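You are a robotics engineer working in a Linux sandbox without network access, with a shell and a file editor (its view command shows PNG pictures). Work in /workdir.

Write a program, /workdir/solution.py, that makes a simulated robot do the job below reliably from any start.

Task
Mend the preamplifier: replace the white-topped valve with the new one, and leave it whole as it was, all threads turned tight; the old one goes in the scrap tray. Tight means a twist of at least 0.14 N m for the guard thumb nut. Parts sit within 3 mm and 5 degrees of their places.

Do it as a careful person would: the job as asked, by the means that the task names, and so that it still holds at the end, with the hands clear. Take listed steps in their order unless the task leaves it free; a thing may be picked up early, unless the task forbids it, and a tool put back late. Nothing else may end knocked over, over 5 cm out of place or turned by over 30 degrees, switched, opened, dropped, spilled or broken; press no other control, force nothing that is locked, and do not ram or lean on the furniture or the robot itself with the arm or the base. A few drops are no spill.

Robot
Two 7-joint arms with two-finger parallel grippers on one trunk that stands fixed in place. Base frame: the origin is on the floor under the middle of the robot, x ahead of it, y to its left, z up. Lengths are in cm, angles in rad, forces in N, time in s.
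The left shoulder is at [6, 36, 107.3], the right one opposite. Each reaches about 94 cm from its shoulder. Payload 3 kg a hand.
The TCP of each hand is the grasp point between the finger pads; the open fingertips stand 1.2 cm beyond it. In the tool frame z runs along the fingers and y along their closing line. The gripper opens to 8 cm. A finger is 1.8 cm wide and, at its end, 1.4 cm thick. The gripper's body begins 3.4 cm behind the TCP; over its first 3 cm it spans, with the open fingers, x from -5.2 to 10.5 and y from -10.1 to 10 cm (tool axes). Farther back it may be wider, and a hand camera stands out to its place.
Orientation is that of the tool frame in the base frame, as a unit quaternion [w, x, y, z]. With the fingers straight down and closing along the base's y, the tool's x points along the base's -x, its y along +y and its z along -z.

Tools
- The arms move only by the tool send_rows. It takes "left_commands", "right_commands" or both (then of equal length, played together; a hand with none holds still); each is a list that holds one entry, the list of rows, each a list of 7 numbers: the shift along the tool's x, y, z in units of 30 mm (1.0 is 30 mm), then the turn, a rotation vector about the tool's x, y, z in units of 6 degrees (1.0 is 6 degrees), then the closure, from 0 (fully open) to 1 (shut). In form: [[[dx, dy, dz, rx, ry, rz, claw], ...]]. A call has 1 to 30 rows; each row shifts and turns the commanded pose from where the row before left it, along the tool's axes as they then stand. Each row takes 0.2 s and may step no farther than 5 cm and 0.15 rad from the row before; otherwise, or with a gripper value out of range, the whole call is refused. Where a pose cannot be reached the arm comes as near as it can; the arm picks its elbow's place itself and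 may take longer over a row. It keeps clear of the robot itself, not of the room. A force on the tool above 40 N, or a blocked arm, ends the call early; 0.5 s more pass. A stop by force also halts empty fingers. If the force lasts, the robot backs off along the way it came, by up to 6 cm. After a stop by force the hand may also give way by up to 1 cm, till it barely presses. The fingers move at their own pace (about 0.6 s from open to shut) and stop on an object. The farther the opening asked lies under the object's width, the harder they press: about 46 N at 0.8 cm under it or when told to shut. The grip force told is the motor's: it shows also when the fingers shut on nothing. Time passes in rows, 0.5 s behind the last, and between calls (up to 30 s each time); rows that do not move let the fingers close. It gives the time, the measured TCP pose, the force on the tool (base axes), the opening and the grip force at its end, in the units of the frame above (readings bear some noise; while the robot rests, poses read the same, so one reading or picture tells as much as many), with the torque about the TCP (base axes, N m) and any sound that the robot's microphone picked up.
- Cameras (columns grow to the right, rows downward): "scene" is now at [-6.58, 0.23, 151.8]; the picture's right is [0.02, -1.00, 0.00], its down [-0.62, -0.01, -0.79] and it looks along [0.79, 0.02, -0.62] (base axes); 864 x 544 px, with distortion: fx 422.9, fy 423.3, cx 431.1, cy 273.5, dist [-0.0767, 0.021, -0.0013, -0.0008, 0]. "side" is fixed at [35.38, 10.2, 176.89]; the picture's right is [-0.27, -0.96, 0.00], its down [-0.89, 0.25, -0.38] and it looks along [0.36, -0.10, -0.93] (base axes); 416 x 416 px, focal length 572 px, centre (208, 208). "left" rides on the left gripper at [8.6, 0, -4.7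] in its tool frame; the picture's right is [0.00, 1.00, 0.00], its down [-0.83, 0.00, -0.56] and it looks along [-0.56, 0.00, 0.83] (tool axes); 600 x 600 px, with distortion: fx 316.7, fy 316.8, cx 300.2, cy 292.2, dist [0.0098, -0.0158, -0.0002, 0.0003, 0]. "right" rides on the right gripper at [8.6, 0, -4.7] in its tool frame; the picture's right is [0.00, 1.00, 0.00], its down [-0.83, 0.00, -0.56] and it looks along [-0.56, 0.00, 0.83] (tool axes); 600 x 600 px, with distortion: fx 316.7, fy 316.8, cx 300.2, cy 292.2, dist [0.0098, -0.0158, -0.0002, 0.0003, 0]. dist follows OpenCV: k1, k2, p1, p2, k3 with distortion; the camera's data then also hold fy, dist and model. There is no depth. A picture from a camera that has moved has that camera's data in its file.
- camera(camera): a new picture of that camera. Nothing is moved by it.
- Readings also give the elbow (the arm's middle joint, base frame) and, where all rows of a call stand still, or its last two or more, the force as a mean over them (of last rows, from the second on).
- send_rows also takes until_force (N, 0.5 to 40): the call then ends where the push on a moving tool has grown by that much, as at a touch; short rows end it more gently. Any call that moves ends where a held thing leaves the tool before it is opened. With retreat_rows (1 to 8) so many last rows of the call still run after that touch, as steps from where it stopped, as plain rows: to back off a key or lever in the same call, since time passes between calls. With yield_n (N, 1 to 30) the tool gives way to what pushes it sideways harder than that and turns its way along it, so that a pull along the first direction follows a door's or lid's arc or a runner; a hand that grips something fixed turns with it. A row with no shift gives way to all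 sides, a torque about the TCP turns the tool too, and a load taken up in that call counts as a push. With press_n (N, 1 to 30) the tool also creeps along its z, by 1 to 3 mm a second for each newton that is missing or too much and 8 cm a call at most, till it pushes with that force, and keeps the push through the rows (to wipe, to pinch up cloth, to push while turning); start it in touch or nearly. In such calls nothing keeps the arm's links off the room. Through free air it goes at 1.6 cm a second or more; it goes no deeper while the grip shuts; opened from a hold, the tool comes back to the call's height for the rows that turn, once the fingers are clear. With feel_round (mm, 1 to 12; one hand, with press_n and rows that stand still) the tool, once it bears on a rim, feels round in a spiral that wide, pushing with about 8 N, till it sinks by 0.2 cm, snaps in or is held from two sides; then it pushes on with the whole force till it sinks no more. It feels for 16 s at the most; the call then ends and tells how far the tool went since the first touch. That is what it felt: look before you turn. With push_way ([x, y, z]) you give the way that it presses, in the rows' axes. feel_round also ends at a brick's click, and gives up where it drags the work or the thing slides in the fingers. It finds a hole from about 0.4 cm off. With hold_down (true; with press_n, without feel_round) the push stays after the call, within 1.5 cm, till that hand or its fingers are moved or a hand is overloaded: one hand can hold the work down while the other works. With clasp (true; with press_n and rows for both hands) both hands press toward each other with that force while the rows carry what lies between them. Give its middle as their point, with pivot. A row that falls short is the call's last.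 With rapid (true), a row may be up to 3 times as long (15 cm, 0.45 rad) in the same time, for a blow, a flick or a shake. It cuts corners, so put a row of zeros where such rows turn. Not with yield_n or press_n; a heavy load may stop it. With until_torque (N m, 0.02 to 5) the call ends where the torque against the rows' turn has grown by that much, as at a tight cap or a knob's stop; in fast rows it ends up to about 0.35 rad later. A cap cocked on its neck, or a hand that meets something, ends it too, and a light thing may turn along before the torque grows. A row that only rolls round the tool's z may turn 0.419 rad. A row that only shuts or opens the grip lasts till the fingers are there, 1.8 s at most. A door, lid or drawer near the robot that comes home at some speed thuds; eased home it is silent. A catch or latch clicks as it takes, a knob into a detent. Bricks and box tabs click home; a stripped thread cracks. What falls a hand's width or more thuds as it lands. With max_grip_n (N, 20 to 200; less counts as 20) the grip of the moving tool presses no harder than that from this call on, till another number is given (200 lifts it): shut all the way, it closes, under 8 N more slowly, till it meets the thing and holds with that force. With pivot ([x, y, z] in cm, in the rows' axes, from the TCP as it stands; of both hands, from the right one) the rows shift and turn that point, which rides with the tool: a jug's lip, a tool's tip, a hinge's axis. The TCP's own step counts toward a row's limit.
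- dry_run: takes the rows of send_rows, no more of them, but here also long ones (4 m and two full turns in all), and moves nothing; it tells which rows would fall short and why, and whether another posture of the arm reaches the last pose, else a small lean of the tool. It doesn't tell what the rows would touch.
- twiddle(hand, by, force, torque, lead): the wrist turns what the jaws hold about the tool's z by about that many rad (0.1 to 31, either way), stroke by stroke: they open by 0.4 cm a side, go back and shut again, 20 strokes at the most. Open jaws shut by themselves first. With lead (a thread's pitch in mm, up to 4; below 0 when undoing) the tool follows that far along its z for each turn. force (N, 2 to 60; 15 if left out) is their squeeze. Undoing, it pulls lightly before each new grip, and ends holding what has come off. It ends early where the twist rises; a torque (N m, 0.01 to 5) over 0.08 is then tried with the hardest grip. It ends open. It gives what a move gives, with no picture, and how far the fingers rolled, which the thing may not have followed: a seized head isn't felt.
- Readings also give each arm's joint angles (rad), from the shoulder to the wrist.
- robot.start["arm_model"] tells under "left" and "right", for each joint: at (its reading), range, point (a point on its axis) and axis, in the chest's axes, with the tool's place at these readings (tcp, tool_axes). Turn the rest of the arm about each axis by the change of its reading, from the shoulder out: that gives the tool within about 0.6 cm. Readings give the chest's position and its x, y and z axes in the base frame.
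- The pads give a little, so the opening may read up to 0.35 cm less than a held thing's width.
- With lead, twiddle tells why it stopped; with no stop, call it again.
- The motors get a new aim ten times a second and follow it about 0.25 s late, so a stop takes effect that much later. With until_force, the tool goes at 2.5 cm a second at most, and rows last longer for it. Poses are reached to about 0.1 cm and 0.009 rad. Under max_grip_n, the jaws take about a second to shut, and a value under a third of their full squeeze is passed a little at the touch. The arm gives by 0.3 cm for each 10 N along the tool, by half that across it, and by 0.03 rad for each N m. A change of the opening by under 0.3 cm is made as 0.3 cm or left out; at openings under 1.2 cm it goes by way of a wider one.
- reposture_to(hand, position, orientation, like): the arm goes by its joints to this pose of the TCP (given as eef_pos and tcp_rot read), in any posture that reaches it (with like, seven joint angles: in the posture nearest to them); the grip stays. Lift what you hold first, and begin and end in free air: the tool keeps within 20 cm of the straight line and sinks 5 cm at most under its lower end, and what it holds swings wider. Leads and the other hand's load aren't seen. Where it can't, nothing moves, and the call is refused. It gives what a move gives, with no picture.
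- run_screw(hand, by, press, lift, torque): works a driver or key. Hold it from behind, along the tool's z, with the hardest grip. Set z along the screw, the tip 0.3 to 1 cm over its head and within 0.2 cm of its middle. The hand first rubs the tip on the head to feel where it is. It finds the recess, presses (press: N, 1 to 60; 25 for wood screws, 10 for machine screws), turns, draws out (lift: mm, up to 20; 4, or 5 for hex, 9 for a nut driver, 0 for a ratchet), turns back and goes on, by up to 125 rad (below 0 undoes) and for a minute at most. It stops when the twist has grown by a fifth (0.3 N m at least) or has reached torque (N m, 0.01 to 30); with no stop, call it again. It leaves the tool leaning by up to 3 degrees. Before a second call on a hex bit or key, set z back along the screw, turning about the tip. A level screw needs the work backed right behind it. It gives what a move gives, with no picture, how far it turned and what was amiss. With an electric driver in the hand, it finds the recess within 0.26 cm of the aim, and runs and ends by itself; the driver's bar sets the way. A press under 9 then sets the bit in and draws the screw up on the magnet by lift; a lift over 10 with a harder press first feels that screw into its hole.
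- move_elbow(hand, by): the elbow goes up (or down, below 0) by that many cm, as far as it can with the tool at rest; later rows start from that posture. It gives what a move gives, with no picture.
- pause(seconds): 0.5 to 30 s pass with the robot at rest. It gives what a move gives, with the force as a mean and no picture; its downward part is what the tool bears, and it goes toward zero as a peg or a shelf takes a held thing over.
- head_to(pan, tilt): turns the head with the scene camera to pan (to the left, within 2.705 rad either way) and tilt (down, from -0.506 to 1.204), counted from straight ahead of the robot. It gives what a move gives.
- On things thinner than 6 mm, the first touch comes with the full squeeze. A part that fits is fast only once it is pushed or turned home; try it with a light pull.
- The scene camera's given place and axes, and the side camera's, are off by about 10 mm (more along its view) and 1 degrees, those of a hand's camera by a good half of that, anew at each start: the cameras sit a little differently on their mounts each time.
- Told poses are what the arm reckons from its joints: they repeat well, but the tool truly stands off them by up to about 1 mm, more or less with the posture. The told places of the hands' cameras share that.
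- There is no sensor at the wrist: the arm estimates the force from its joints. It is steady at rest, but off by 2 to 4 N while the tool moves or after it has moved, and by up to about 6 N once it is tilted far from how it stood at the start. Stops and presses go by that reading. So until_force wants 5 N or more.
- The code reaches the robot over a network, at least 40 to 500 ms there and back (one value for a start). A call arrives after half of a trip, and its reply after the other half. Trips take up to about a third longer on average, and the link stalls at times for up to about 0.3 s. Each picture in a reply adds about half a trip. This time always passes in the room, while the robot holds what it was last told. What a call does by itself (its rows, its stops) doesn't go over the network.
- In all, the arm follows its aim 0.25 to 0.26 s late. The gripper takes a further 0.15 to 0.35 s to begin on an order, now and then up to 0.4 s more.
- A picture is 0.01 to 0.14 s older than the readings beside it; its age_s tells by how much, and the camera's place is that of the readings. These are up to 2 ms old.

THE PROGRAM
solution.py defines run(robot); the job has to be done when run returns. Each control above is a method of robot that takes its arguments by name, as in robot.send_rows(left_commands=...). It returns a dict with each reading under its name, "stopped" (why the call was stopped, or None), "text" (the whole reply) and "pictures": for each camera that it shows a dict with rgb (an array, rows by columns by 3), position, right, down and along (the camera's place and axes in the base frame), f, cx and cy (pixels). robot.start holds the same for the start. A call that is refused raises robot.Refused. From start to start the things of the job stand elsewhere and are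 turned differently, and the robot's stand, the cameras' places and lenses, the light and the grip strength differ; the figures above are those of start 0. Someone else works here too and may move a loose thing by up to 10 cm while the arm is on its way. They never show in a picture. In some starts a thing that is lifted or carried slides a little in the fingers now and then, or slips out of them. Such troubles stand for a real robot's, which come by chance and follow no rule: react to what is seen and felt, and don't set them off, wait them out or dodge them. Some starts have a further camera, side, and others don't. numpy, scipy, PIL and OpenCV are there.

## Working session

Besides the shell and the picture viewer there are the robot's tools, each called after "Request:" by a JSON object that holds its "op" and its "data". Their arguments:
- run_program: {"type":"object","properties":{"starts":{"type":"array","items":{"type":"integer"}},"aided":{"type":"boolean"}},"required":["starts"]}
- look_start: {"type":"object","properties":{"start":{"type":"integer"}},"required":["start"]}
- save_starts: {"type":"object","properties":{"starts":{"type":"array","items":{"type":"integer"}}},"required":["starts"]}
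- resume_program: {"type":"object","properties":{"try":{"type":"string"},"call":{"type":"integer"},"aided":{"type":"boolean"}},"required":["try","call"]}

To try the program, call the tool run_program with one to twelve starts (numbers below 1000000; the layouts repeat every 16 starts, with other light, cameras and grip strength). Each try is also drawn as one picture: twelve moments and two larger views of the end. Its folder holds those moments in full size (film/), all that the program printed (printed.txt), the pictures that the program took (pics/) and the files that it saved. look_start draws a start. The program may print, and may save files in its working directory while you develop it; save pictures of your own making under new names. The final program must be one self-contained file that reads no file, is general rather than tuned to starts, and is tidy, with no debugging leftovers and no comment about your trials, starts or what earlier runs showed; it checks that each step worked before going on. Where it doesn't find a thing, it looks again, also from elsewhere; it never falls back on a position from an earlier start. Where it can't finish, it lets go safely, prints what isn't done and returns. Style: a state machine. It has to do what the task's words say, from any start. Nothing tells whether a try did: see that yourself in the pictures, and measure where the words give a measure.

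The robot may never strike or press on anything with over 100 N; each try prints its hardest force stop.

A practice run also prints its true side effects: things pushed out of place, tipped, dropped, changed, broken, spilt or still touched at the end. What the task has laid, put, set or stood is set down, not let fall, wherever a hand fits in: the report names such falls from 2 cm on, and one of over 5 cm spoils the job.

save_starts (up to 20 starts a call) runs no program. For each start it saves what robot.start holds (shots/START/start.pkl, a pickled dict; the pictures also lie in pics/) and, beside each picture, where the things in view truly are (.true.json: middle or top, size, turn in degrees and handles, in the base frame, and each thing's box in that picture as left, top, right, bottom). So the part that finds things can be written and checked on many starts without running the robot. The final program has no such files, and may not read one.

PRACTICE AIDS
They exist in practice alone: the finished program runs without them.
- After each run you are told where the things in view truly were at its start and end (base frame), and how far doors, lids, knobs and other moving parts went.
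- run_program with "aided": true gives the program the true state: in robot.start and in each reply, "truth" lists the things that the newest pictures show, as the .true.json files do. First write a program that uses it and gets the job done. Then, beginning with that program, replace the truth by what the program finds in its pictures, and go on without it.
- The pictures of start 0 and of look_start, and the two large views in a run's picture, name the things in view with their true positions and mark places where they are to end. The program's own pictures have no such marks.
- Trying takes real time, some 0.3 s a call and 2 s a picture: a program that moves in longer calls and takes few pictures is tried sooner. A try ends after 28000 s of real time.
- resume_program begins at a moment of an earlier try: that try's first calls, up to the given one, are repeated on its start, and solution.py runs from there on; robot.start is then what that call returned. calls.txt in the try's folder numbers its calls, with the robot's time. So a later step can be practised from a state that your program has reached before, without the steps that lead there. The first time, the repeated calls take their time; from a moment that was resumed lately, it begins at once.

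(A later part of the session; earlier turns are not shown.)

```bash
cd /workdir; cat src/20_vision.py src/30_arm.py
```

```text
# ---------------------------------------------------------------- seeing


class Camera:
    """What is learnt about a hand's camera: how it truly sits on its mount, and the bench's colour in it."""

    def __init__(self):
        self.fix, self.wood = np.eye(4), None


class View:
    """A hand camera's picture, free of distortion, with the hand as it stood."""

    def __init__(self, picture, camera, hand, gap):
        self.K = np.array([[picture["f"], 0, picture["cx"]], [0, picture.get("fy", picture["f"]), picture["cy"]], [0, 0, 1]])
        self.size = picture["rgb"].shape[1::-1]
        maps = cv2.initUndistortRectifyMap(self.K, np.array(picture.get("dist", np.zeros(5)), float), None,
                                           self.K, self.size, cv2.CV_32FC1)
        self.rgb = cv2.remap(np.ascontiguousarray(picture["rgb"], np.float32), *maps, cv2.INTER_CUBIC,
                             borderMode=cv2.BORDER_REPLICATE).clip(0, 255)
        self.soft = cv2.GaussianBlur(self.rgb, (0, 0), 0.7)
        self.told = frame(*(picture[k] for k in ("position", "right", "down", "along")))
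        self.camera, self.hand, self.gap, self.tints = camera, hand, gap, None

    @property
    def eye(self):
        return self.told @ self.camera.fix

    def pixels(self, P):
        Q = carry(inv(self.eye), P)
        return Q[..., :2] / np.maximum(Q[..., 2:], 0.1) * self.K.diagonal()[:2] + self.K[:2, 2]

    def read(self, image, P):
        """An image's values where the points appear."""
        uv = np.clip(self.pixels(P).round().astype(int), 0, np.array(self.size) - 1)
        return image[uv[..., 1], uv[..., 0]]

    def sort_colours(self, bench, bodies=()):
        """Rates each pixel for each tint, against the wood at these points of the bench."""
        bench = bench[self.shows(bench, bodies)]
        if len(bench) > 40:
            self.camera.wood = np.median(self.read(self.soft, bench), 0)
        wood = np.median(self.soft, (0, 1)) if self.camera.wood is None else self.camera.wood
        q = np.log((cv2.GaussianBlur(self.rgb, (0, 0), 1.3) + 2) / (wood + 2)).astype(np.float32)
        light, warm, cool = q.mean(-1), q[..., 0] - q[..., 1], q[..., 2] - q[..., 1]
        above = lambda value, limit, span: np.clip(0.5 + (value - limit) / span, 0, 1)
        grey, red = above(cool - warm, 0.15, 0.14), above(warm, 0.35, 0.3)
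        self.tints = {"grey": grey, "red": red, "pale": grey * above(light, -0.4, 0.3),
                      "dark": grey * above(-light, 0.3, 0.3), "black": grey * above(-light, 0.6, 0.4),
                      "shade": above(-light, 0.7, 0.5), "wood": (1 - grey) * (1 - red) * above(light, -0.9, 0.3),
                      "brass": (1 - red) * (1 - grey) * np.maximum(above(-cool, 0.12, 0.12), 0.7 * above(-light, 0.3, 0.2))}

    def shows(self, P, bodies=(), border=3):
        """Which points are in the picture and hidden neither by the hand nor by the bodies."""
        uv = self.pixels(P)
        inside = (uv > border).all(-1) & (uv < np.array(self.size) - border).all(-1) & (carry(inv(self.eye), P)[..., 2] > 1)
        return inside & ~hidden([(PALM + finger_shapes(self.gap, 0.15), self.hand), *bodies], self.eye[:3, 3], P)

    def open_area(self, margin):
        """The pixels that the hand leaves free."""
        mask = np.ones(self.size[::-1], np.uint8)
        for s in PALM + finger_shapes(self.gap):
            P = carry(self.hand, s.skin(1.0))
            P = P[carry(inv(self.eye), P)[:, 2] > 1.0]
            cv2.fillConvexPoly(mask, cv2.convexHull(self.pixels(P).round().astype(np.int32)), 0)
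        return cv2.erode(mask, np.ones((2 * margin + 1,) * 2, np.uint8), borderValue=1)


def stereo(a, b):
    """The points that two views from side by side (a left of b) agree on."""
    base = b.eye[:3, 3] - a.eye[:3, 3]
    down = unit(np.cross(a.eye[:3, 2], base))
    level = frame(a.eye[:3, 3], unit(base), down, np.cross(unit(base), down))
    warps = [a.K @ level[:3, :3].T @ v.eye[:3, :3] @ np.linalg.inv(v.K) for v in (a, b)]
    pad = lambda image: cv2.copyMakeBorder(image, 0, 0, 96, 0, cv2.BORDER_CONSTANT)
    left, right = (pad(cv2.warpPerspective(v.soft, H, a.size).astype(np.uint8))
                   for v, H in zip((a, b), warps))
    free = [cv2.warpPerspective(v.open_area(22), H, a.size, flags=cv2.INTER_NEAREST) for v, H in zip((a, b), warps)]
    matcher = cv2.StereoSGBM_create(0, 96, 7, P1=600, P2=4000, disp12MaxDiff=1, preFilterCap=31, uniquenessRatio=15,
                                    speckleWindowSize=150, speckleRange=1, mode=cv2.STEREO_SGBM_MODE_HH)
    disparity = matcher.compute(left, right)[:, 96:] / 16.0
    v, u = np.nonzero((disparity > 12) & (free[0] > 0))
    d = disparity[v, u]
    good = (u - d > 6) & (free[1][v, np.maximum(u - d, 0).astype(int)] > 0)
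    depth = a.K[0, 0] * np.linalg.norm(base) / d
    Q = np.stack([(u - a.K[0, 2]) / a.K[0, 0], (v - a.K[1, 2]) / a.K[1, 1], np.ones_like(d)], 1) * depth[:, None]
    return carry(level, Q[good])


def outline(view, bodies, others):
    """The visible points of the bodies' outline: their places, pixels and normals, and the pixels that each
    moves along its normal for a cm's move along x, y and z."""
    eye, points, tangents = view.eye, [np.zeros((0, 3))], [np.zeros((0, 3))]
    for shapes, T in bodies:
        local = carry(inv(T), eye[:3, 3])
        step = np.clip(np.linalg.norm(local - (0, 0, 4)) / 70, 0.12, 0.6)
        for shape in shapes:
            for P, D in shape.outline(local, step):
                points.append(carry(T, P))
                tangents.append(D @ T[:3, :3].T)
    P, D = np.vstack(points), np.vstack(tangents)
    seen = view.shows(P, [*bodies, *others], 5)
    P, D = P[seen], D[seen]
    uv, Q = view.pixels(P), carry(inv(eye), P)
    normals = unit(view.pixels(P + 0.01 * D) - uv)[:, ::-1] * (1, -1)
    g = normals * view.K.diagonal()[:2] / Q[:, 2:]
    return P, uv, normals, np.column_stack([g, -(g * Q[:, :2]).sum(1) / Q[:, 2]]) @ eye[:3, :3].T


def slopes(view, uv, normals, width):
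    """How steeply the colour changes along each normal, in half-pixel steps from -width to width."""
    along, profile = np.arange(-width - 0.5, width + 0.51, 0.5), 0
    for off in (-1.5, 0, 1.5):
        at = (uv[:, None] + along[:, None] * normals[:, None] + off * normals[:, None, ::-1] * (-1, 1)).astype(np.float32)
        profile = profile + cv2.remap(view.soft, at[..., 0], at[..., 1], cv2.INTER_LINEAR, borderMode=cv2.BORDER_REPLICATE) / 3
    return np.linalg.norm(profile[:, 2:] - profile[:, :-2], axis=2)


def nearest_edges(slope):
    """For each row of slopes, how far from the middle the likeliest edge lies (px), and how strong it is."""
    along = (np.arange(slope.shape[1]) - slope.shape[1] // 2) / 2
    peak = (slope[:, 1:-1] >= slope[:, 2:]) & (slope[:, 1:-1] > slope[:, :-2])
    merit = np.where(peak, np.sqrt(slope[:, 1:-1]) * np.exp(-0.5 * (along[1:-1] / (0.6 * along[-1])) ** 2), 0)
    k, row = merit.argmax(1) + 1, np.arange(len(slope))
    a, b, c = slope[row, k - 1], slope[row, k], slope[row, k + 1]
    found = merit.max(1) > 0
    return (along[k] + 0.25 * (a - c) / np.minimum(a - 2 * b + c, -1e-6)) * found, b * found


def vote(J, slope):
    """The move, in units of its spread, that puts most of the outline on edges; J gives the pixels for a unit."""
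    dice, every = np.random.default_rng(0), 1 + len(J) // 500
    J, gain = J[::every], np.tanh(slope[::every] / 18).astype(np.float32)
    moves, rows = np.vstack([np.zeros(12), dice.normal(0, 0.85, (2500, 12))]), np.arange(len(J))
    free = np.abs(J).max(0) > 0
    for blur, scatter in ((3.0, 0.25), (2.0, 0.12), (1.0, 0.05), (1.0, 0.0)):
        soft = cv2.GaussianBlur(gain, (0, 1), blur)
        k = np.clip((2 * moves @ J.T + gain.shape[1] / 2).astype(int), 0, gain.shape[1] - 1)
        score = soft[rows, k].mean(1) - 0.006 * (moves[:, free] ** 2).sum(1)
        moves = moves[np.argsort(-score)[:30]]
        moves = np.vstack([moves, np.repeat(moves, 30, 0) + dice.normal(0, scatter, (900, 12))])
    return moves[0]


def fit(views, bodies, about, spread, others=(), camera=None):
    """Moves the bodies as one till their outline lies on the pictures' edges.

    They move in the frame `about`; `spread` gives the likely size of that move along and round each of its axes
    (cm, degrees; 0 forbids it). With `camera`, its place on the hand is corrected as well.
    Gives the move and the share of the outline that has an edge under it.
    """
    spread = np.r_[spread[:3], np.radians(spread[3:]), np.r_[0.5, 0.5, 0.7, [0.01] * 3] * (camera is not None)]
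    total, start, support = np.zeros(12), np.eye(4) if camera is None else camera.fix, 0.0
    for width in (40, 4, 2.5, 2, 2) if camera is None else (40, 12, 9, 6, 4, 3, 3, 2, 2, 2, 2):
        here = about @ twist(total[:6])
        levers, slope = [], []
        for view in views:
            P, uv, normals, g = outline(view, [(s, here @ inv(about) @ T) for s, T in bodies], others)
            if len(P):
                lever = [np.hstack([g @ F[:3, :3], np.cross(P - F[:3, 3], g) @ F[:3, :3]]) for F in (here, view.eye)]
                levers.append(np.hstack([lever[0], -lever[1]]) * spread)
                slope.append(slopes(view, uv, normals, width))
        if sum(map(len, levers)) < 12:
            return np.eye(4), 0.0
        J, slope = np.vstack(levers), np.vstack(slope)
        if width > 20:
            step = vote(J, slope)
        else:
            off, strength = nearest_edges(slope)
            before, left, trust = total / np.maximum(spread, 1e-9), off * 0.4, np.clip((strength - 4) / 10, 0, 1)
            for _ in range(8):
                weight = trust / (1 + (left / max(0.45, width / 5)) ** 2) ** 2
                step = np.linalg.solve(J.T @ (J * weight[:, None]) + 2 * np.eye(12), J.T @ (weight * off) - 2 * before)
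                left = off - J @ step
            support = float(np.mean(trust * (np.abs(left) < 1.2)))
        total += step * spread
        if camera is not None:
            camera.fix = start @ twist(total[6:])
    return about @ twist(total[:6]) @ inv(about), support


def likeness(views, kind, T, moves, seen):
    """How well the colours suit a part at T, shifted by each of the moves; `seen` tells which view shows which."""
    score = np.ones(len(moves))
    groups = [(tint, carry(T, P), 0.0) for tint, P in kind.tints.items()] + [("wood", kind.border(T), 0.35)]
    for tint, P, floor in groups:
        shares = [view.read(view.tints[tint], moves[:, None] + P).mean(1) for view in views]
        score *= floor + (1 - floor) * (shares * seen).sum(0) / np.maximum(seen.sum(0), 1)
    return score


def resemblance(views, kind, T, others):
    """The likeness at one pose, or None where no view shows it."""
    P = carry(T, np.vstack(list(kind.tints.values())))
    seen = np.array([[view.shows(P, others).mean() > 0.7] for view in views])
    return float(likeness(views, kind, T, np.zeros((1, 3)), seen)[0]) if seen.any() else None


def search(views, kind, places, others, riders=(), tries=7):
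    """Looks for a part that rests at one of the places: by colour, then by outline. Gives its pose and a rating.

    `riders` are bodies that it carries, in its own frame.
    """
    guesses = []
    for rest in kind.rests:
        middle = places + carry(rest, kind.middle)
        seen = np.array([view.shows(middle, others) for view in views]) & (distance(others, middle) > 0.8)
        if not seen.any():
            continue
        tint = next(iter(kind.tints))
        near = [view.read(cv2.blur(view.tints[tint], (25, 25)), middle) for view in views]
        keep = (near * seen).sum(0) > 0.06 * seen.sum(0)
        for yaw in kind.yaws if keep.any() else ():
            score = likeness(views, kind, turn(EZ, yaw) @ rest, places[keep], seen[:, keep])
            guesses += [(score[k], places[keep][k], yaw, rest) for k in np.argsort(-score)[:60] if score[k] > 0.12]
    best, tried = (None, 0.0), []
    for _, place, yaw, rest in sorted(guesses, key=lambda guess: -guess[0]):
        if len(tried) == tries:
            break
        if any(np.linalg.norm(place - p) < 1.6 and abs(wrap(yaw - y)) < 25 and r is rest for p, y, r in tried):
            continue
        tried.append((place, yaw, rest))
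        F = pose(place) @ turn(EZ, yaw)
        bodies = [(shapes, F @ rest @ T) for shapes, T in [(kind.shapes, np.eye(4)), *riders]]
        move, support = fit(views, bodies, F, (0.8, 0.8, 0, 0, 0, 0 if kind.round else 10), others)
        rating = support * (resemblance(views, kind, move @ F @ rest, others) or 0.0) ** 0.5
        if rating > best[1]:
            best = move @ F @ rest, rating
    return best


def stripe(view, T, others):
    """Where the white stripe is on a standing valve's base: degrees round its axis, and how squarely it was seen."""
    angles = np.radians(np.arange(0, 360, 1.5))
    out = np.stack([np.cos(angles), np.sin(angles), 0 * angles], 1)
    P = carry(T, 1.58 * out + np.linspace(1.8, 3.0, 7)[:, None, None] * EZ)
    facing = out @ T[:3, :3].T @ unit((view.eye[:3, 3] - T[:3, 3]) * (1, 1, 0))
    uv = view.pixels(P).astype(np.float32)
    light = np.median(np.log(cv2.remap(view.soft.mean(2), uv[..., 0], uv[..., 1], cv2.INTER_LINEAR) + 5), 0)
    ridge = (light - np.maximum(np.roll(light, 10), np.roll(light, -10))) * ((facing > 0.45) & view.shows(P, others).all(0))
    k = ridge.argmax()
    if ridge[k] < 0.25:
        return None, 0.0
    near = np.arange(-7, 8)
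    weight = np.maximum(np.take(light, k + near, mode="wrap") - light[k] + 0.6 * ridge[k], 0)
    return 1.5 * (k + near @ weight / weight.sum()), facing[k]


# ---------------------------------------------------------------- the arms

DOWN = pose(R=np.diag([-1.0, 1.0, -1.0]))
MOUNT = frame((8.6, 0, -4.7), (0, 1, 0), (-0.83, 0, -0.56), (-0.56, 0, 0.83))
TOUCH = 6.0


class Trouble(Exception):
    """A step did not work out."""


def swing(A, B):
    """The turn from A to B, split into a tilt of the tool's axis and a spin about it."""
    a, b = A[:3, 2], B[..., :3, 2]
    tilt = unit(np.cross(a, b)) * np.arccos(np.clip(b @ a, -1, 1))[..., None]
    tipped = rotation(tilt) @ A[:3, :3]
    return tilt, np.arctan2(*[(B[..., :3, 0] * tipped[..., k]).sum(-1) for k in (1, 0)])


def path(A, B, via=(), laps=0, cm=3.5, degrees=7.0):
    """Poses in small steps from A (left out) to B. A via point is a place and the share of the turn made there."""
    tilt, spin = swing(A, B)
    spin += 2 * np.pi * laps
    angle, legs = np.degrees(np.hypot(np.linalg.norm(tilt), spin)), []
    for (p, s), (q, t) in itertools.pairwise([(A[:3, 3], 0), *via, (B[:3, 3], 1)]):
        n = int(max(1, np.ceil(np.linalg.norm(q - p) / cm), np.ceil((t - s) * angle / degrees)))
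        u = np.r_[np.arange(1, n + 1) / n, 1][:, None]
        share = s + (t - s) * u
        legs.append(pose(p + (q - p) * u, rotation(share * tilt) @ A[:3, :3] @ rotation(share * spin * EZ)))
    return legs


class Chain:
    """The kinematics of one arm, from the robot's own model of it; it works on many postures at once."""

    def __init__(self, model, chest):
        self.rest = np.array(model["at"])
        self.low, self.high = np.array(model["range"]).T
        self.points, self.axes = carry(chest, model["point"]), unit(np.array(model["axis"]) @ chest[:3, :3].T)
        self.tool = chest @ frame(model["tcp"], *model["tool_axes"])
        bent = np.tile(self.rest, (100, 1))
        bent[:, 3] = np.linspace(self.low[3], self.high[3], 100)
        self.low[3] = bent[np.linalg.norm(self.forward(bent)[1][:, 5] - self.points[0], axis=1).argmax(), 3] + 0.1

    def forward(self, q):
        """The tool's pose, and a point and the direction of each joint's axis."""
        turns, R, t = rotation(self.axes * (q - self.rest)[..., None]), np.eye(3), 0.0
        points, axes = np.empty((*q.shape, 3)), np.empty((*q.shape, 3))
        for k in range(7):
            points[:, k], axes[:, k] = R @ self.points[k] + t, R @ self.axes[k]
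            R = R @ turns[:, k]
            t = points[:, k] - R @ self.points[k]
        return pose(t, R) @ self.tool, points, axes

    def step(self, q, goals):
        """The postures near q at the goals, their room (rad) to the joints' ends, and points along the forearm."""
        for _ in range(4):
            T, points, axes = self.forward(q)
            miss = np.hstack([(goals[:, :3, 3] - T[:, :3, 3]) / 30, np.cross(T[:, :3, :3], goals[:, :3, :3], axis=1).sum(2) / 2])
            if np.abs(miss).max() < 2e-3:
                break
            J = np.concatenate([np.cross(axes, T[:, None, :3, 3] - points) / 30, axes], 2)
            change = (J @ np.linalg.solve(J.swapaxes(1, 2) @ J + 1e-4 * np.eye(6), miss[..., None]))[..., 0]
            q = np.clip(q + change / np.maximum(1, np.abs(change).max(1, keepdims=True) / 0.6), self.low, self.high)
        room = np.where(np.abs(miss).max(1) < 0.01, np.minimum(q - self.low, self.high - q).min(1), -1.0)
        return q, room, np.linspace(points[:, 3], points[:, 5], 4, axis=1)


class Arm:
    """One arm with its hand and camera."""

    def __init__(self, robot, name, readings):
        self.robot, self.name, self.readings, self.camera = robot, name, readings, Camera()
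        self.chain = Chain(readings["arm_model"][name], frame(readings["chest position"], *readings["chest axes"]))
        self.shoulder, self.side = self.chain.points[0], 1 if name == "left" else -1
        self.home = pose(self.shoulder + (42, 0, 11)) @ DOWN
        self.home_joints = self.trace(path(self.chain.tool, self.home)[0], self.chain.rest)[0]
        self.claw = 0.0 if self.gap > 7.8 else 1.0

    def reading(self, what):
        return np.array(self.readings[f"{self.name}_{what}"], float)

    @property
    def pose(self):
        w, x, y, z = self.reading("tcp_rot")
        return pose(self.reading("eef_pos"), Rotation.from_quat([x, y, z, w]).as_matrix())

    @property
    def gap(self):
        return float(self.reading("finger_gap"))

    @property
    def body(self):
        return HAND + finger_shapes(self.gap), self.pose

    def trace(self, poses, q):
        """The last posture on a way through the poses, the room at each, and the forearm at each."""
        q, rooms, forearms = q[None], [], []
        for T in poses:
            q, room, forearm = self.chain.step(q, T[None])
            rooms.append(room[0])
            forearms.append(forearm[0])
        return q[0], np.array(rooms), np.array(forearms)

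    def reach(self, goals, lift):
        """For each goal the joints' room there and `lift` above it, coming from home, and the forearm there."""
        above = raised(goals, lift)
        tilt, spin = swing(self.home, goals)
        spin = (spin + self.home_joints[6] - self.chain.low[6] + 0.28) % (2 * np.pi) - 0.28 + self.chain.low[6] - self.home_joints[6]
        q = np.tile(self.home_joints, (len(goals), 1))
        for u in np.arange(1, 9) / 8:
            q, room, _ = self.chain.step(q, pose(self.home[:3, 3] * (1 - u) + above[:, :3, 3] * u,
                                                 rotation(u * tilt) @ self.home[:3, :3] @ rotation(u * spin[:, None] * EZ)))
        q, below, forearm = self.chain.step(q, goals)
        return np.minimum(room, below), forearm

    def call(self, tool, **arguments):
        reply = getattr(self.robot, tool)(**arguments)
        self.readings.update(reply)
        return reply

    def picture(self):
        return View(self.call("camera", camera=self.name)["pictures"][self.name], self.camera, self.pose, self.gap)

    def play(self, poses, **options):
        """One row for each pose, from where the hand is. Tells why it stopped early, or None."""
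        steps = [inv(A) @ B for A, B in itertools.pairwise([self.pose, *poses])]
        rows = [[*(S[:3, 3] / 3).tolist(), *(np.degrees(rotvec(S)) / 6).tolist(), self.claw] for S in steps]
        for first in range(0, len(rows), 30):
            stopped = self.call("send_rows", **{f"{self.name}_commands": [rows[first:first + 30]]}, **options)["stopped"]
            if stopped:
                return stopped
        return None

    def move(self, goal, cm=2.0):
        """A straight move through free air."""
        stopped = self.play(path(self.pose, goal, cm=cm)[0])
        if stopped:
            raise Trouble(f"the {self.name} arm was stopped: {stopped}")

    def settle(self, goal):
        """A straight move, repeated for what is left of it."""
        for _ in range(3):
            far, angle = apart(self.pose, goal)
            if far < 0.035 and angle < 0.2:
                break
            self.move(goal)

    def feel(self, goal, cm=0.2):
        """A slow straight move that ends at a touch. Tells whether it was stopped."""
        return bool(self.play(path(self.pose, goal, cm=cm, degrees=2)[0], until_force=TOUCH))

    def creep(self, goal, cm=0.5):
        """A slow straight move that must not meet anything."""
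        for _ in range(5):
            before = self.pose
            if not self.feel(goal, cm) or apart(self.pose, goal)[0] < 0.15:
                return
            if apart(before, self.pose)[0] < 0.15:
                break
            cm = 0.2
        raise Trouble(f"the {self.name} hand met something on its way")

    def twiddle(self, **arguments):
        reply = self.call("twiddle", hand=self.name, **arguments)
        self.claw = 1.0 if self.reading("grip_force") > 5 else 1 - self.gap / 8.0
        return reply

    def jaws(self, gap):
        self.claw = float(np.clip(1 - gap / 8.0, 0, 1))
        self.play([self.pose])
```

```bash
cd /workdir; cat src/40_room.py src/50_skills.py
```

```text
# ---------------------------------------------------------------- the bench and the free air above it


def thin_out(P, size):
    """One point for each occupied cell, and how many fell in it."""
    _, cell, counts = np.unique(np.floor(P / size).astype(int) @ (1, 2000, 4000000), return_inverse=True, return_counts=True)
    return np.column_stack([np.bincount(cell, P[:, k]) for k in range(3)]) / counts[:, None], counts


def gaps(groups, poses, P):
    """For each pose, the least distance from the points to each group of shapes there (6 at the most)."""
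    least = np.full((len(groups), len(poses)), 6.0)
    bounds = [(Q.min(0) - 3, Q.max(0) + 3) for Q in (carry(T, skin(shapes, 9)) for shapes, T in groups)]
    P = P.astype(np.float32)
    for first in range(0, len(poses) if len(P) else 0, 40):
        T = poses[first:first + 40].astype(np.float32)
        near = P[((P > T[:, :3, 3].min(0) - 30) & (P < T[:, :3, 3].max(0) + 30)).all(1)]
        local = (near - T[:, None, :3, 3]) @ T[:, :3, :3]
        for row, body, (lo, hi) in zip(least, groups, bounds):
            which, point = np.nonzero(((local > lo) & (local < hi)).all(2))
            np.minimum.at(row, first + which, distance([body], local[which, point]))
    return least


class Room:
    """What stands where: the bench, the job's parts, and everything else as a cloud of points."""

    def __init__(self, arms, parts):
        self.arms, self.parts = arms, parts
        self.height, self.edge, self.wood, self.clutter = 0.0, None, np.zeros((0, 3)), np.zeros((0, 3))

    def known(self):
        return [part for part in self.parts if part.known]

    def load(self, arm):
        return next((part for part in self.parts if part.parent is arm), None)

    def bodies(self, but=(), eye=None):
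        """All that may hide something from an arm's camera."""
        return [thing.body for thing in self.known() + [arm for arm in self.arms if arm.camera is not eye] if thing not in but]

    def chart(self, pairs, views, height=None):
        """Learns the bench and what stands on it from stereo pairs; the views weed out points in thin air."""
        P, counts = thin_out(np.vstack([stereo(*pair) for pair in pairs]), 1.0)
        P = P[(counts > 2) & (P[:, 2] > 45) & (P[:, 2] < 130)]
        if len(P) < 500:
            raise Trouble("the bench is not in sight")
        if height is None:
            levels = np.arange(45, 115, 0.25)
            height = levels[np.argmax([(np.abs(P[:, 2] - z) < 0.6).sum() for z in levels])]
        self.height, flat = height, P[np.abs(P[:, 2] - height) < 1.0]
        cells = np.clip(flat[:, :2] / 2 + 100, 0, 199).astype(int)
        grid = np.zeros((200, 200), np.uint8)
        grid[cells[:, 0], cells[:, 1]] = 1
        grid = cv2.morphologyEx(grid, cv2.MORPH_OPEN, np.ones((3, 3), np.uint8))
        self.wood = flat[grid[cells[:, 0], cells[:, 1]] > 0] * (1, 1, 0) + (0, 0, height)
        if len(self.wood) < 100:
            raise Trouble("the bench is not in sight")
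        self.edge = cv2.convexHull(self.wood[:, :2].astype(np.float32))[:, 0]
        P = P[P[:, 2] > height + 1.6]
        P = P[distance([part.body for part in self.known()], P) > 2.0]
        for view in views:
            view.sort_colours(self.wood, [part.body for part in self.known()])
            bare = cv2.erode(view.tints["wood"], np.ones((7, 7), np.uint8))
            P = P[~(view.shows(P) & (view.read(bare, P) > 0.8))]
        self.clutter = P

    def inset(self, P):
        """How far inside the bench's edge the points lie."""
        inward = unit(np.roll(self.edge, -1, 0) - self.edge)[:, ::-1] * (-1, 1)
        return ((P[:, None, :2] - self.edge) * inward).sum(2).min(1)

    def places(self, step, margin=0.0):
        lo, hi = self.edge.min(0), self.edge.max(0)
        P = lattice(np.arange(lo[0], hi[0], step), np.arange(lo[1], hi[1], step), [self.height])
        return P[self.inset(P) > margin]

    def obstacles(self, arm, spare=()):
        skins = [carry(part.pose, part.kind.skin) for part in self.known() if part.parent is not arm and part not in spare]
        hands = [carry(other.pose, np.vstack([HAND_SKIN, skin(finger_shapes(other.gap), 1.0)]))
                 for other in self.arms if other is not arm and other not in spare]
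        return np.vstack([self.clutter, *skins, *hands])

    def clearance(self, arm, poses, gap, load=None, spare=()):
        """How far the hand, its fingers and its load (shapes, pose in the hand) keep from everything, at each pose."""
        groups = [(HAND, np.eye(4)), (finger_shapes(gap), np.eye(4))] + ([load] if load else [])
        least = gaps(groups, poses, self.obstacles(arm, spare))
        for row, (shapes, T) in zip(least, groups):
            lowest = (poses[:, 2, :3] @ carry(T, skin(shapes, 3)).T).min(1) + poses[:, 2, 3]
            np.minimum(row, lowest - self.height, out=row)
        return least

    def forearm_room(self, arm, forearms):
        P = self.obstacles(arm, self.arms)
        near = KDTree(P).query(forearms, distance_upper_bound=12)[0] if len(P) else np.inf
        return np.minimum(near, forearms[..., 2] - self.height).min(1) - 7.0

    def ease(self, arm, poses, gap, lift, spare=(), joint_room=0.45):
        """Rates poses that the hand comes down to from `lift` above: up to 3 where all is roomy, -inf where it can't."""
        poses, rating = np.array(poses), np.full(len(poses), -np.inf)
        near = np.flatnonzero(np.linalg.norm(poses[:, :3, 3] - 21 * poses[:, :3, 2] - arm.shoulder, axis=1) < 81)
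        hand, fingers = self.clearance(arm, poses[near], gap, spare=spare) if len(near) else np.zeros((2, 0))
        good = (hand > 0.45) & (fingers > 0.08)
        near, hand, fingers = near[good], hand[good], fingers[good]
        if len(near):
            if lift:
                hand = np.minimum(hand, self.clearance(arm, raised(poses[near], lift), gap, spare=spare)[0])
            room, forearms = arm.reach(poses[near], lift)
            good = (hand > 0.45) & (room > 0.13) & (self.forearm_room(arm, forearms) > 0.5)
            rating[near[good]] = (1.5 * np.minimum(hand / 2.5, 1) + 0.5 * np.minimum(fingers, 1) + np.minimum(room / joint_room, 1))[good]
        return rating

    def route(self, arm, goal, spare=()):
        """The shortest of many detours to the goal on which the arm stays clear of things and of its joints' ends."""
        start, load, q = arm.pose, self.load(arm), arm.reading("joint angles")
        load = load and (load.kind.shapes, load.local)
        ends = self.clearance(arm, np.array([start, goal]), arm.gap, load, spare)
        a, b, spin = start[:3, 3], goal[:3, 3], swing(start, goal)[1]
        laps = [n for n in (-1, 0, 1) if arm.chain.low[6] - 1.2 < q[6] + spin + 2 * np.pi * n < arm.chain.high[6] + 1.2]
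        detours = [[]]
        for up, back in itertools.product((0, 3, 7, 12, 18, 26), (0, 5, 12, 22)):
            high = [np.r_[p[:2] + back * unit(arm.shoulder[:2] - p[:2]), min(max(a[2], b[2]) + up, 126)] for p in (a, b)]
            detours += [[(high[0], 0), (high[1], 1)], [(high[0], 0), (high[0], 1), (high[1], 1)],
                        [(high[0], 0), (high[1], 0), (high[1], 1)], [((high[0] + high[1]) / 2, 0.5)]]
            if back:
                detours.append([(a + 4 * EZ, 0), (high[0], 0), (high[1], 1), (b + 4 * EZ, 1)])
        ways = sorted((path(start, goal, via, n) for via in detours for n in laps), key=lambda legs: sum(map(len, legs)))
        rooms = {}
        for wanted in (2.2, 1.0):
            for k, legs in enumerate(ways):
                poses = np.concatenate(legs)
                if k not in rooms:
                    rooms[k] = self.clearance(arm, poses, arm.gap, load, spare)
                needed = np.full(rooms[k].shape, wanted)
                for end, part in zip(ends.T, (slice(len(legs[0])), slice(-len(legs[-1]), None))):
                    needed[:, part] = np.minimum(needed[:, part], end[:, None] - 0.25)
                if (rooms[k] >= needed).all():
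                    _, room, forearms = arm.trace(poses, q)
                    if room.min() > min(0.07, room[0] - 0.02) and room.min() >= 0 and self.forearm_room(arm, forearms).min() > 0:
                        return poses
                    rooms[k][:] = -np.inf
        return None


# ---------------------------------------------------------------- looking, taking and putting


class Grip(NamedTuple):
    """A way to hold a part: the hand's pose in the part's frame, and the width between the fingers."""
    pose: np.ndarray
    width: float
    cost: float = 0.0

    @property
    def opening(self):
        return self.width + 1.8


class Socket(NamedTuple):
    """How a part goes home: the depth that it sinks, and points of it that have so much play on the way."""
    depth: float
    play: float
    keys: tuple = ((0, 0, 0),)


class Moved(Trouble):
    """Something is not where it was."""


def from_above(height, width, yaws=range(0, 360, 15), cost=0.0):
    return [Grip(shift(z=height) @ turn(EZ, yaw) @ DOWN, width, cost) for yaw in yaws]


def all_round(T, step=15):
    return [T @ turn(EZ, yaw) for yaw in range(0, 360, step)]


class Worker:
    """The two arms at the bench, with what they can do to any part."""

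    def __init__(self, robot, parts):
        readings = dict(robot.start)
        self.arms = [Arm(robot, name, readings) for name in ("left", "right")]
        self.room = Room(self.arms, parts)
        self.grips, self.way_out = {}, None

    def other(self, arm):
        return self.arms[1 - self.arms.index(arm)]

    def nearest_arm(self, p):
        return min(self.arms, key=lambda arm: np.linalg.norm(arm.shoulder - p))

    def riders(self, part):
        return [rider for rider in self.room.parts if rider.parent is part]

    # ------------------------------------------------------------ moving about

    def travel(self, arm, goal, alone=True):
        """Takes the hand to a pose through free air; with `alone`, the other hand makes room first."""
        if alone and apart(self.other(arm).pose, self.other(arm).home)[0] > 3:
            self.go_home(self.other(arm))
        poses = self.room.route(arm, goal)
        if poses is None and apart(arm.pose, arm.home)[0] > 3 and goal is not arm.home:
            self.go_home(arm)
            poses = self.room.route(arm, goal)
        if poses is None:
            raise Trouble(f"the {arm.name} arm has no free way")
        stopped = arm.play(poses)
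        if stopped:
            raise Trouble(f"the {arm.name} arm was stopped: {stopped}")
        far, angle = apart(arm.pose, goal)
        if far > 1.0 or angle > 3:
            raise Trouble(f"the {arm.name} arm fell short by {far:.1f} cm and {angle:.0f} degrees")

    def go_home(self, arm):
        self.travel(arm, arm.home, alone=False)
        if not self.room.load(arm) and np.abs(arm.reading("joint angles") - arm.home_joints).max() > 0.5:
            x, y, z, w = Rotation.from_matrix(arm.home[:3, :3]).as_quat()
            arm.call("reposture_to", hand=arm.name, position=arm.home[:3, 3].tolist(), orientation=[w, x, y, z],
                     like=arm.home_joints.tolist())

    def back_out(self):
        """Leaves a tight place by the way the hand came in."""
        if self.way_out:
            (arm, T), self.way_out = self.way_out, None
            arm.move(T, cm=1.0)

    # ------------------------------------------------------------ looking

    def look(self, arm):
        view = arm.picture()
        view.sort_colours(self.room.wood, self.room.bodies(eye=arm.camera))
        return view

    def gaze(self, arm, target, yaw, far=24.0, tilt=0.0, roll=0.0):
        """Looks at a point with the hand at about that yaw and tilt. Gives the view, or None if no pose will do."""
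        outward, poses, costs = turn(EZ, heading(target - arm.shoulder)), [], []
        for more, farther, aside in itertools.product((0, 12, 24, 36), (0, 4, 9), (0, -20, 20)):
            lean = outward @ turn(EY, -tilt - more) @ turn(EX, roll) @ inv(outward)
            poses.append(pose(target) @ lean @ turn(EZ, yaw + aside) @ DOWN @ pose(-carry(MOUNT, (0, 0, far + farther))))
            costs.append(more / 40 + farther / 15 + abs(aside) / 40)
        load = self.room.load(arm)
        rating = self.room.ease(arm, poses, arm.gap, 0, [self.other(arm)]) - costs
        clear = self.room.clearance(arm, np.array(poses), arm.gap, load and (load.kind.shapes, load.local), [self.other(arm)])
        rating[clear.min(0) < 1.5] = -np.inf
        if rating.max() == -np.inf:
            return None
        self.travel(arm, poses[rating.argmax()])
        return self.look(arm)

    def measure(self, views, part, spread=0.4, riders=()):
        """Fits a standing part to the views. Gives its pose and how much of its outline the views bear out."""
        group = [part, *riders]
        move, support = fit(views, [member.body for member in group], pose(part.middle),
                            (spread, spread, 0, 0, 0, 0 if part.kind.round else 8 * spread),
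                            self.room.bodies(group, views[0].camera))
        return move @ part.pose, support

    def confirm(self, views, part, wanted=False):
        """Whether a part is still where it was; None if the views can't tell."""
        riders = self.riders(part)
        alike = resemblance(views, part.kind, part.pose, self.room.bodies([part, *riders], views[0].camera))
        if alike is None and not wanted:
            return None
        T, support = self.measure(views, part, riders=riders)
        if support * (0.8 if alike is None else alike) ** 0.5 > 0.28:
            part.pose = T
            return True
        return None if not wanted and alike > 0.35 else False

    def seek(self, views, part, radius=None):
        """Searches the views for a part, within `radius` of where it was or all over the bench."""
        places, riders = self.room.places(0.5), self.riders(part)
        if radius:
            places = places[np.linalg.norm((places - part.middle)[:, :2], axis=1) < radius]
        T, rating = search(views, part.kind, places, self.room.bodies([part, *riders], views[0].camera),
                           [(rider.kind.shapes, rider.local) for rider in riders])
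        part.lost = rating < 0.35
        if not part.lost:
            part.pose = T @ part.kind.nearest_likeness(T, part.local)
        return not part.lost

    def review(self, arm, wanted=None):
        """Takes a picture and brings all that it shows close by up to date."""
        view, moved = self.look(arm), []
        self.check_hold(arm, view)
        for part in self.room.known():
            if part.parent is None and (part is wanted or np.linalg.norm(part.middle - view.eye[:3, 3]) < 35):
                before = part.middle
                if self.confirm([view], part, part is wanted) is False:
                    self.seek([view], part, 14)
                if part.lost or np.linalg.norm(part.middle - before) > 1.0:
                    moved.append(part.name)
        if moved:
            raise Moved(f"not where it was: the {', the '.join(moved)}")
        return view

    def take_stock(self, centre, views=()):
        """Looks the bench over till every loose part is accounted for."""
        loose, views = [part for part in self.room.parts if part.parent is None], list(views)
        for yaw in (0, 50, -50):
            for dy in (22, -22) if yaw or not views else ():
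                lost = [part.middle for part in loose if part.lost and part.local is not None]
                target = centre + (0, dy, 0) if not (yaw and lost) else lost[0] * (1, 1, 0) + (0, dy / 4, self.room.height)
                arm = self.nearest_arm(target + (0, dy / 2, 0))
                views.append(self.gaze(arm, target, yaw * arm.side, 32, 10))
            views = [view for view in views if view]
            for part in loose:
                if views and not part.lost and self.confirm(views, part) is False:
                    part.lost = True
            for part in loose:
                if views and part.lost and not (part.local is not None and self.seek(views, part, 18)):
                    self.seek(views, part)
            if not any(part.lost for part in loose):
                return
        raise Trouble(f"not to be found: the {', the '.join(part.name for part in loose if part.lost)}")

    def check_hold(self, arm, view=None):
        """Makes sure that the hand still has its load and, with a view, measures how that sits in the fingers."""
        part = self.room.load(arm)
        if part is None:
            return
        if arm.gap < self.grips[part].width - 0.7:
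            part.attach(None)
            part.lost = True
            raise Moved(f"the {part.name} slipped out of the fingers")
        if view is not None:
            move, support = fit([view], [part.body], arm.pose, (0.25, 0, 0.25, 0, 3, 0), self.room.bodies([part], arm.camera))
            self.hold_fit(arm, part, move, support)

    def hold_fit(self, arm, part, move, support):
        pass

    # ------------------------------------------------------------ taking

    def choose(self, part, grips, goals=(), arms=None, lifts=(4, 4), joint_room=0.45):
        """The best arm and grip to take a part with, such that it can be put at one of the goals; or None."""
        best = -np.inf, None
        for arm in arms or self.arms:
            spare, opening = [part, self.other(arm)], max(grip.opening for grip in grips)
            taking = self.room.ease(arm, [part.pose @ grip.pose for grip in grips], opening, lifts[0], spare, joint_room)
            usable = [grip for grip, rating in zip(grips, taking) if rating > -np.inf]
            taking = putting = taking[taking > -np.inf]
            if usable and len(goals):
                putting = self.room.ease(arm, [goal @ grip.pose for grip in usable for goal in goals], opening, lifts[1], spare)
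                putting = putting.reshape(len(usable), -1).max(1)
            for grip, a, b in zip(usable, taking, putting):
                rating = min(a, b) + 0.3 * max(a, b) - grip.cost - 0.002 * sum(apart(arm.pose, part.pose @ grip.pose)) - 0.1 * (arm is not self.arms[0])
                best = max(best, (rating, (arm, grip)), key=lambda option: option[0])
        return best[1]

    def reach_for(self, arm, part, grip, lift=4):
        """Brings the open fingers round a part."""
        arm.jaws(grip.opening)
        self.travel(arm, raised(part.pose @ grip.pose, lift))
        view = self.review(arm, part.parent or part)
        if part.parent:
            T, support = self.measure([view], part, 0.15)
            if support > 0.25:
                part.pose = T
        arm.settle(raised(part.pose @ grip.pose, lift))
        self.way_out = arm, arm.pose
        arm.creep(part.pose @ grip.pose)
        T, support = self.measure([self.look(arm)], part, 0.12)
        if support < 0.2:
            raise Trouble(f"the {part.name} is not between the fingers")
        part.pose = T
        arm.settle(part.pose @ grip.pose)

    def close_on(self, arm, part, grip):
        """Shuts the fingers, which square the part up between them."""
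        arm.jaws(0)
        if abs(arm.gap - grip.width) > 0.45:
            gap = arm.gap
            arm.jaws(grip.opening)
            raise Trouble(f"the fingers shut to {gap:.1f} cm, which is not the {part.name}")
        off = inv(arm.pose) @ part.pose @ grip.pose
        part.attach(arm, arm.pose @ twist(np.r_[off[:3, 3] * (1, 0, 1), rotvec(off) * EY]) @ inv(grip.pose))
        self.grips[part] = grip

    def lift(self, arm, height):
        """Draws the load straight up, gently at first."""
        start, self.way_out = arm.pose, (arm, raised(arm.pose, height))
        arm.move(raised(start, min(height, 2.4)), cm=0.3)
        self.way_out = None
        if height > 2.4:
            arm.move(raised(start, height), cm=1.0)
        self.check_hold(arm, self.look(arm))

    def take(self, part, grips, goals=(), arms=None, lifts=(4, 4)):
        """Gets a part into a hand, unless it is there. Gives the arm, or None if no grip will do."""
        if part.parent in self.arms:
            return part.parent
        choice = self.choose(part, grips, goals, arms, lifts)
        if choice is None:
            return None
        arm, grip = choice
        self.reach_for(arm, part, grip, min(lifts[0], 5))
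        self.close_on(arm, part, grip)
        self.lift(arm, lifts[0])
        return arm

    # ------------------------------------------------------------ putting

    def best_goal(self, part, goals, lift, costs=0.0, joint_room=0.45):
        arm, hands = part.parent, np.array(goals) @ inv(part.local)
        turning = np.array([apart(arm.pose, hand)[1] for hand in hands])
        rating = self.room.ease(arm, hands, self.grips[part].opening, lift, [self.other(arm)], joint_room) - costs - 0.002 * turning
        return goals[rating.argmax()] if rating.max() > -np.inf else None

    def let_go(self, part, parent, T, lift):
        arm = part.parent
        arm.jaws(self.grips[part].opening)
        part.attach(parent, T)
        self.way_out = arm, raised(arm.pose, lift)
        self.back_out()

    def park(self, part, keep_from=(), suits=None):
        """Sets a held part down on a free place of the bench. `keep_from` lists points with the room that they need."""
        arm = part.parent
        rest = min(part.kind.rests, key=lambda rest: abs(rest[2, 2] - part.pose[2, 2]))
        facing = heading((part.pose @ inv(rest))[:3, 0])
        places = self.room.places(2.0, 2.5)
        places = places[np.linalg.norm(places - arm.shoulder, axis=1) < 88]
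        goals = np.concatenate([pose(places) @ turn(EZ, facing + yaw) @ rest for yaw in range(-135, 181, 45)])
        free = gaps([(part.kind.shapes, np.eye(4))], goals, self.room.obstacles(arm, self.arms))[0]
        corners = goals[:, None, :3, :3] @ skin(part.kind.shapes, 20)[..., None]
        inset = self.room.inset((corners[..., 0] + goals[:, None, :3, 3]).reshape(-1, 3)).reshape(len(goals), -1).min(1)
        costs = (0.015 * np.linalg.norm(goals[:, :3, 3] - part.middle, axis=1) - np.minimum(free, 4) / 2 - np.minimum(inset, 4.5) / 3
                 + sum(np.maximum(0, room - np.linalg.norm((goals[:, :3, 3] - p)[:, :2], axis=1)) / 3 for p, room in keep_from))
        order = [k for k in np.argsort(costs) if free[k] > 1.2 and inset[k] > 1.5 and (suits is None or suits(goals[k]))][:400]
        goal = self.best_goal(part, goals[order], 4, costs[order]) if order else None
        if goal is None:
            raise Trouble(f"there is no room to set the {part.name} down")
        self.travel(arm, raised(goal @ inv(part.local), 4))
        view = self.review(arm)
        under = np.vstack([part.kind.border(goal), carry(goal, part.kind.skin) * (1, 1, 0) + self.room.height * EZ])
        under = under[view.shows(under, self.room.bodies(eye=arm.camera))]
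        if len(under) > 10 and view.read(view.tints["wood"], under).mean() < 0.8:
            raise Trouble(f"the place for the {part.name} is not free")
        self.way_out = arm, arm.pose
        arm.creep(raised(goal @ inv(part.local), 0.7))
        self.set_down(part, goal)
        self.let_go(part, None, pose((part.pose[:3, 3] - goal[:3, 3]) * (1, 1, 0)) @ goal, 4)

    def set_down(self, part, goal):
        arm = part.parent
        for _ in range(3):
            touched = arm.feel(raised(goal @ inv(part.local), -0.6), 0.15)
            self.check_hold(arm)
            if not touched or part.pose[2, 3] - goal[2, 3] < 0.3:
                return
        raise Trouble(f"the {part.name} does not come down to its place")

    def feel_in(self, part, base, local, socket):
        """Lowers a held part into its place on `base`; where it lands on the rim, it tries again close by."""
        arm = part.parent
        self.travel(arm, raised(base.pose @ local @ inv(part.local), socket.depth + 2.0))
        view = self.review(arm, base)
        T, support = self.measure([view], base, 0.1)
        if support > 0.3:
            base.pose = T
        goal, keys = base.pose @ local, np.array(socket.keys, float)
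        self.way_out = arm, arm.pose
        spread = np.array([0.12, 0.12, 0, 0, 0, 0.06 / max(np.abs(keys).max(), 1.0) * (len(keys) > 1)])
        guesses = goal @ twist(np.vstack([np.zeros(6), np.random.default_rng(0).normal(0, 1.4, (900, 6)) * spread]))
        spots = (guesses[:, None, :2, :3] @ keys[..., None])[..., 0] + guesses[:, None, :2, 3]
        belief = np.exp(-0.5 * ((spots - spots[0]) ** 2).sum(2).mean(1) / 0.17 ** 2)
        fits = np.linalg.norm(spots[:, None] - spots, axis=3).max(2) < socket.play
        guess, height = goal, socket.depth + 0.4
        for _ in range(25):
            arm.settle(raised(guess @ inv(part.local), height))
            arm.feel(raised(arm.pose, -height - 0.5))
            self.check_hold(arm)
            height = part.pose[2, 3] - goal[2, 3]
            self.probe(part, goal, height)
            if height < 0.3:
                return goal
            belief[np.linalg.norm(spots - carry(part.pose, keys)[:, :2], axis=2).max(1) < socket.play] *= 0.15
            arm.move(raised(arm.pose, 0.35))
            guess, height = guesses[(fits @ belief).argmax()], height + 0.35
        raise Trouble(f"the {part.name} does not go into its place")

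    def probe(self, part, goal, height):
        pass
```

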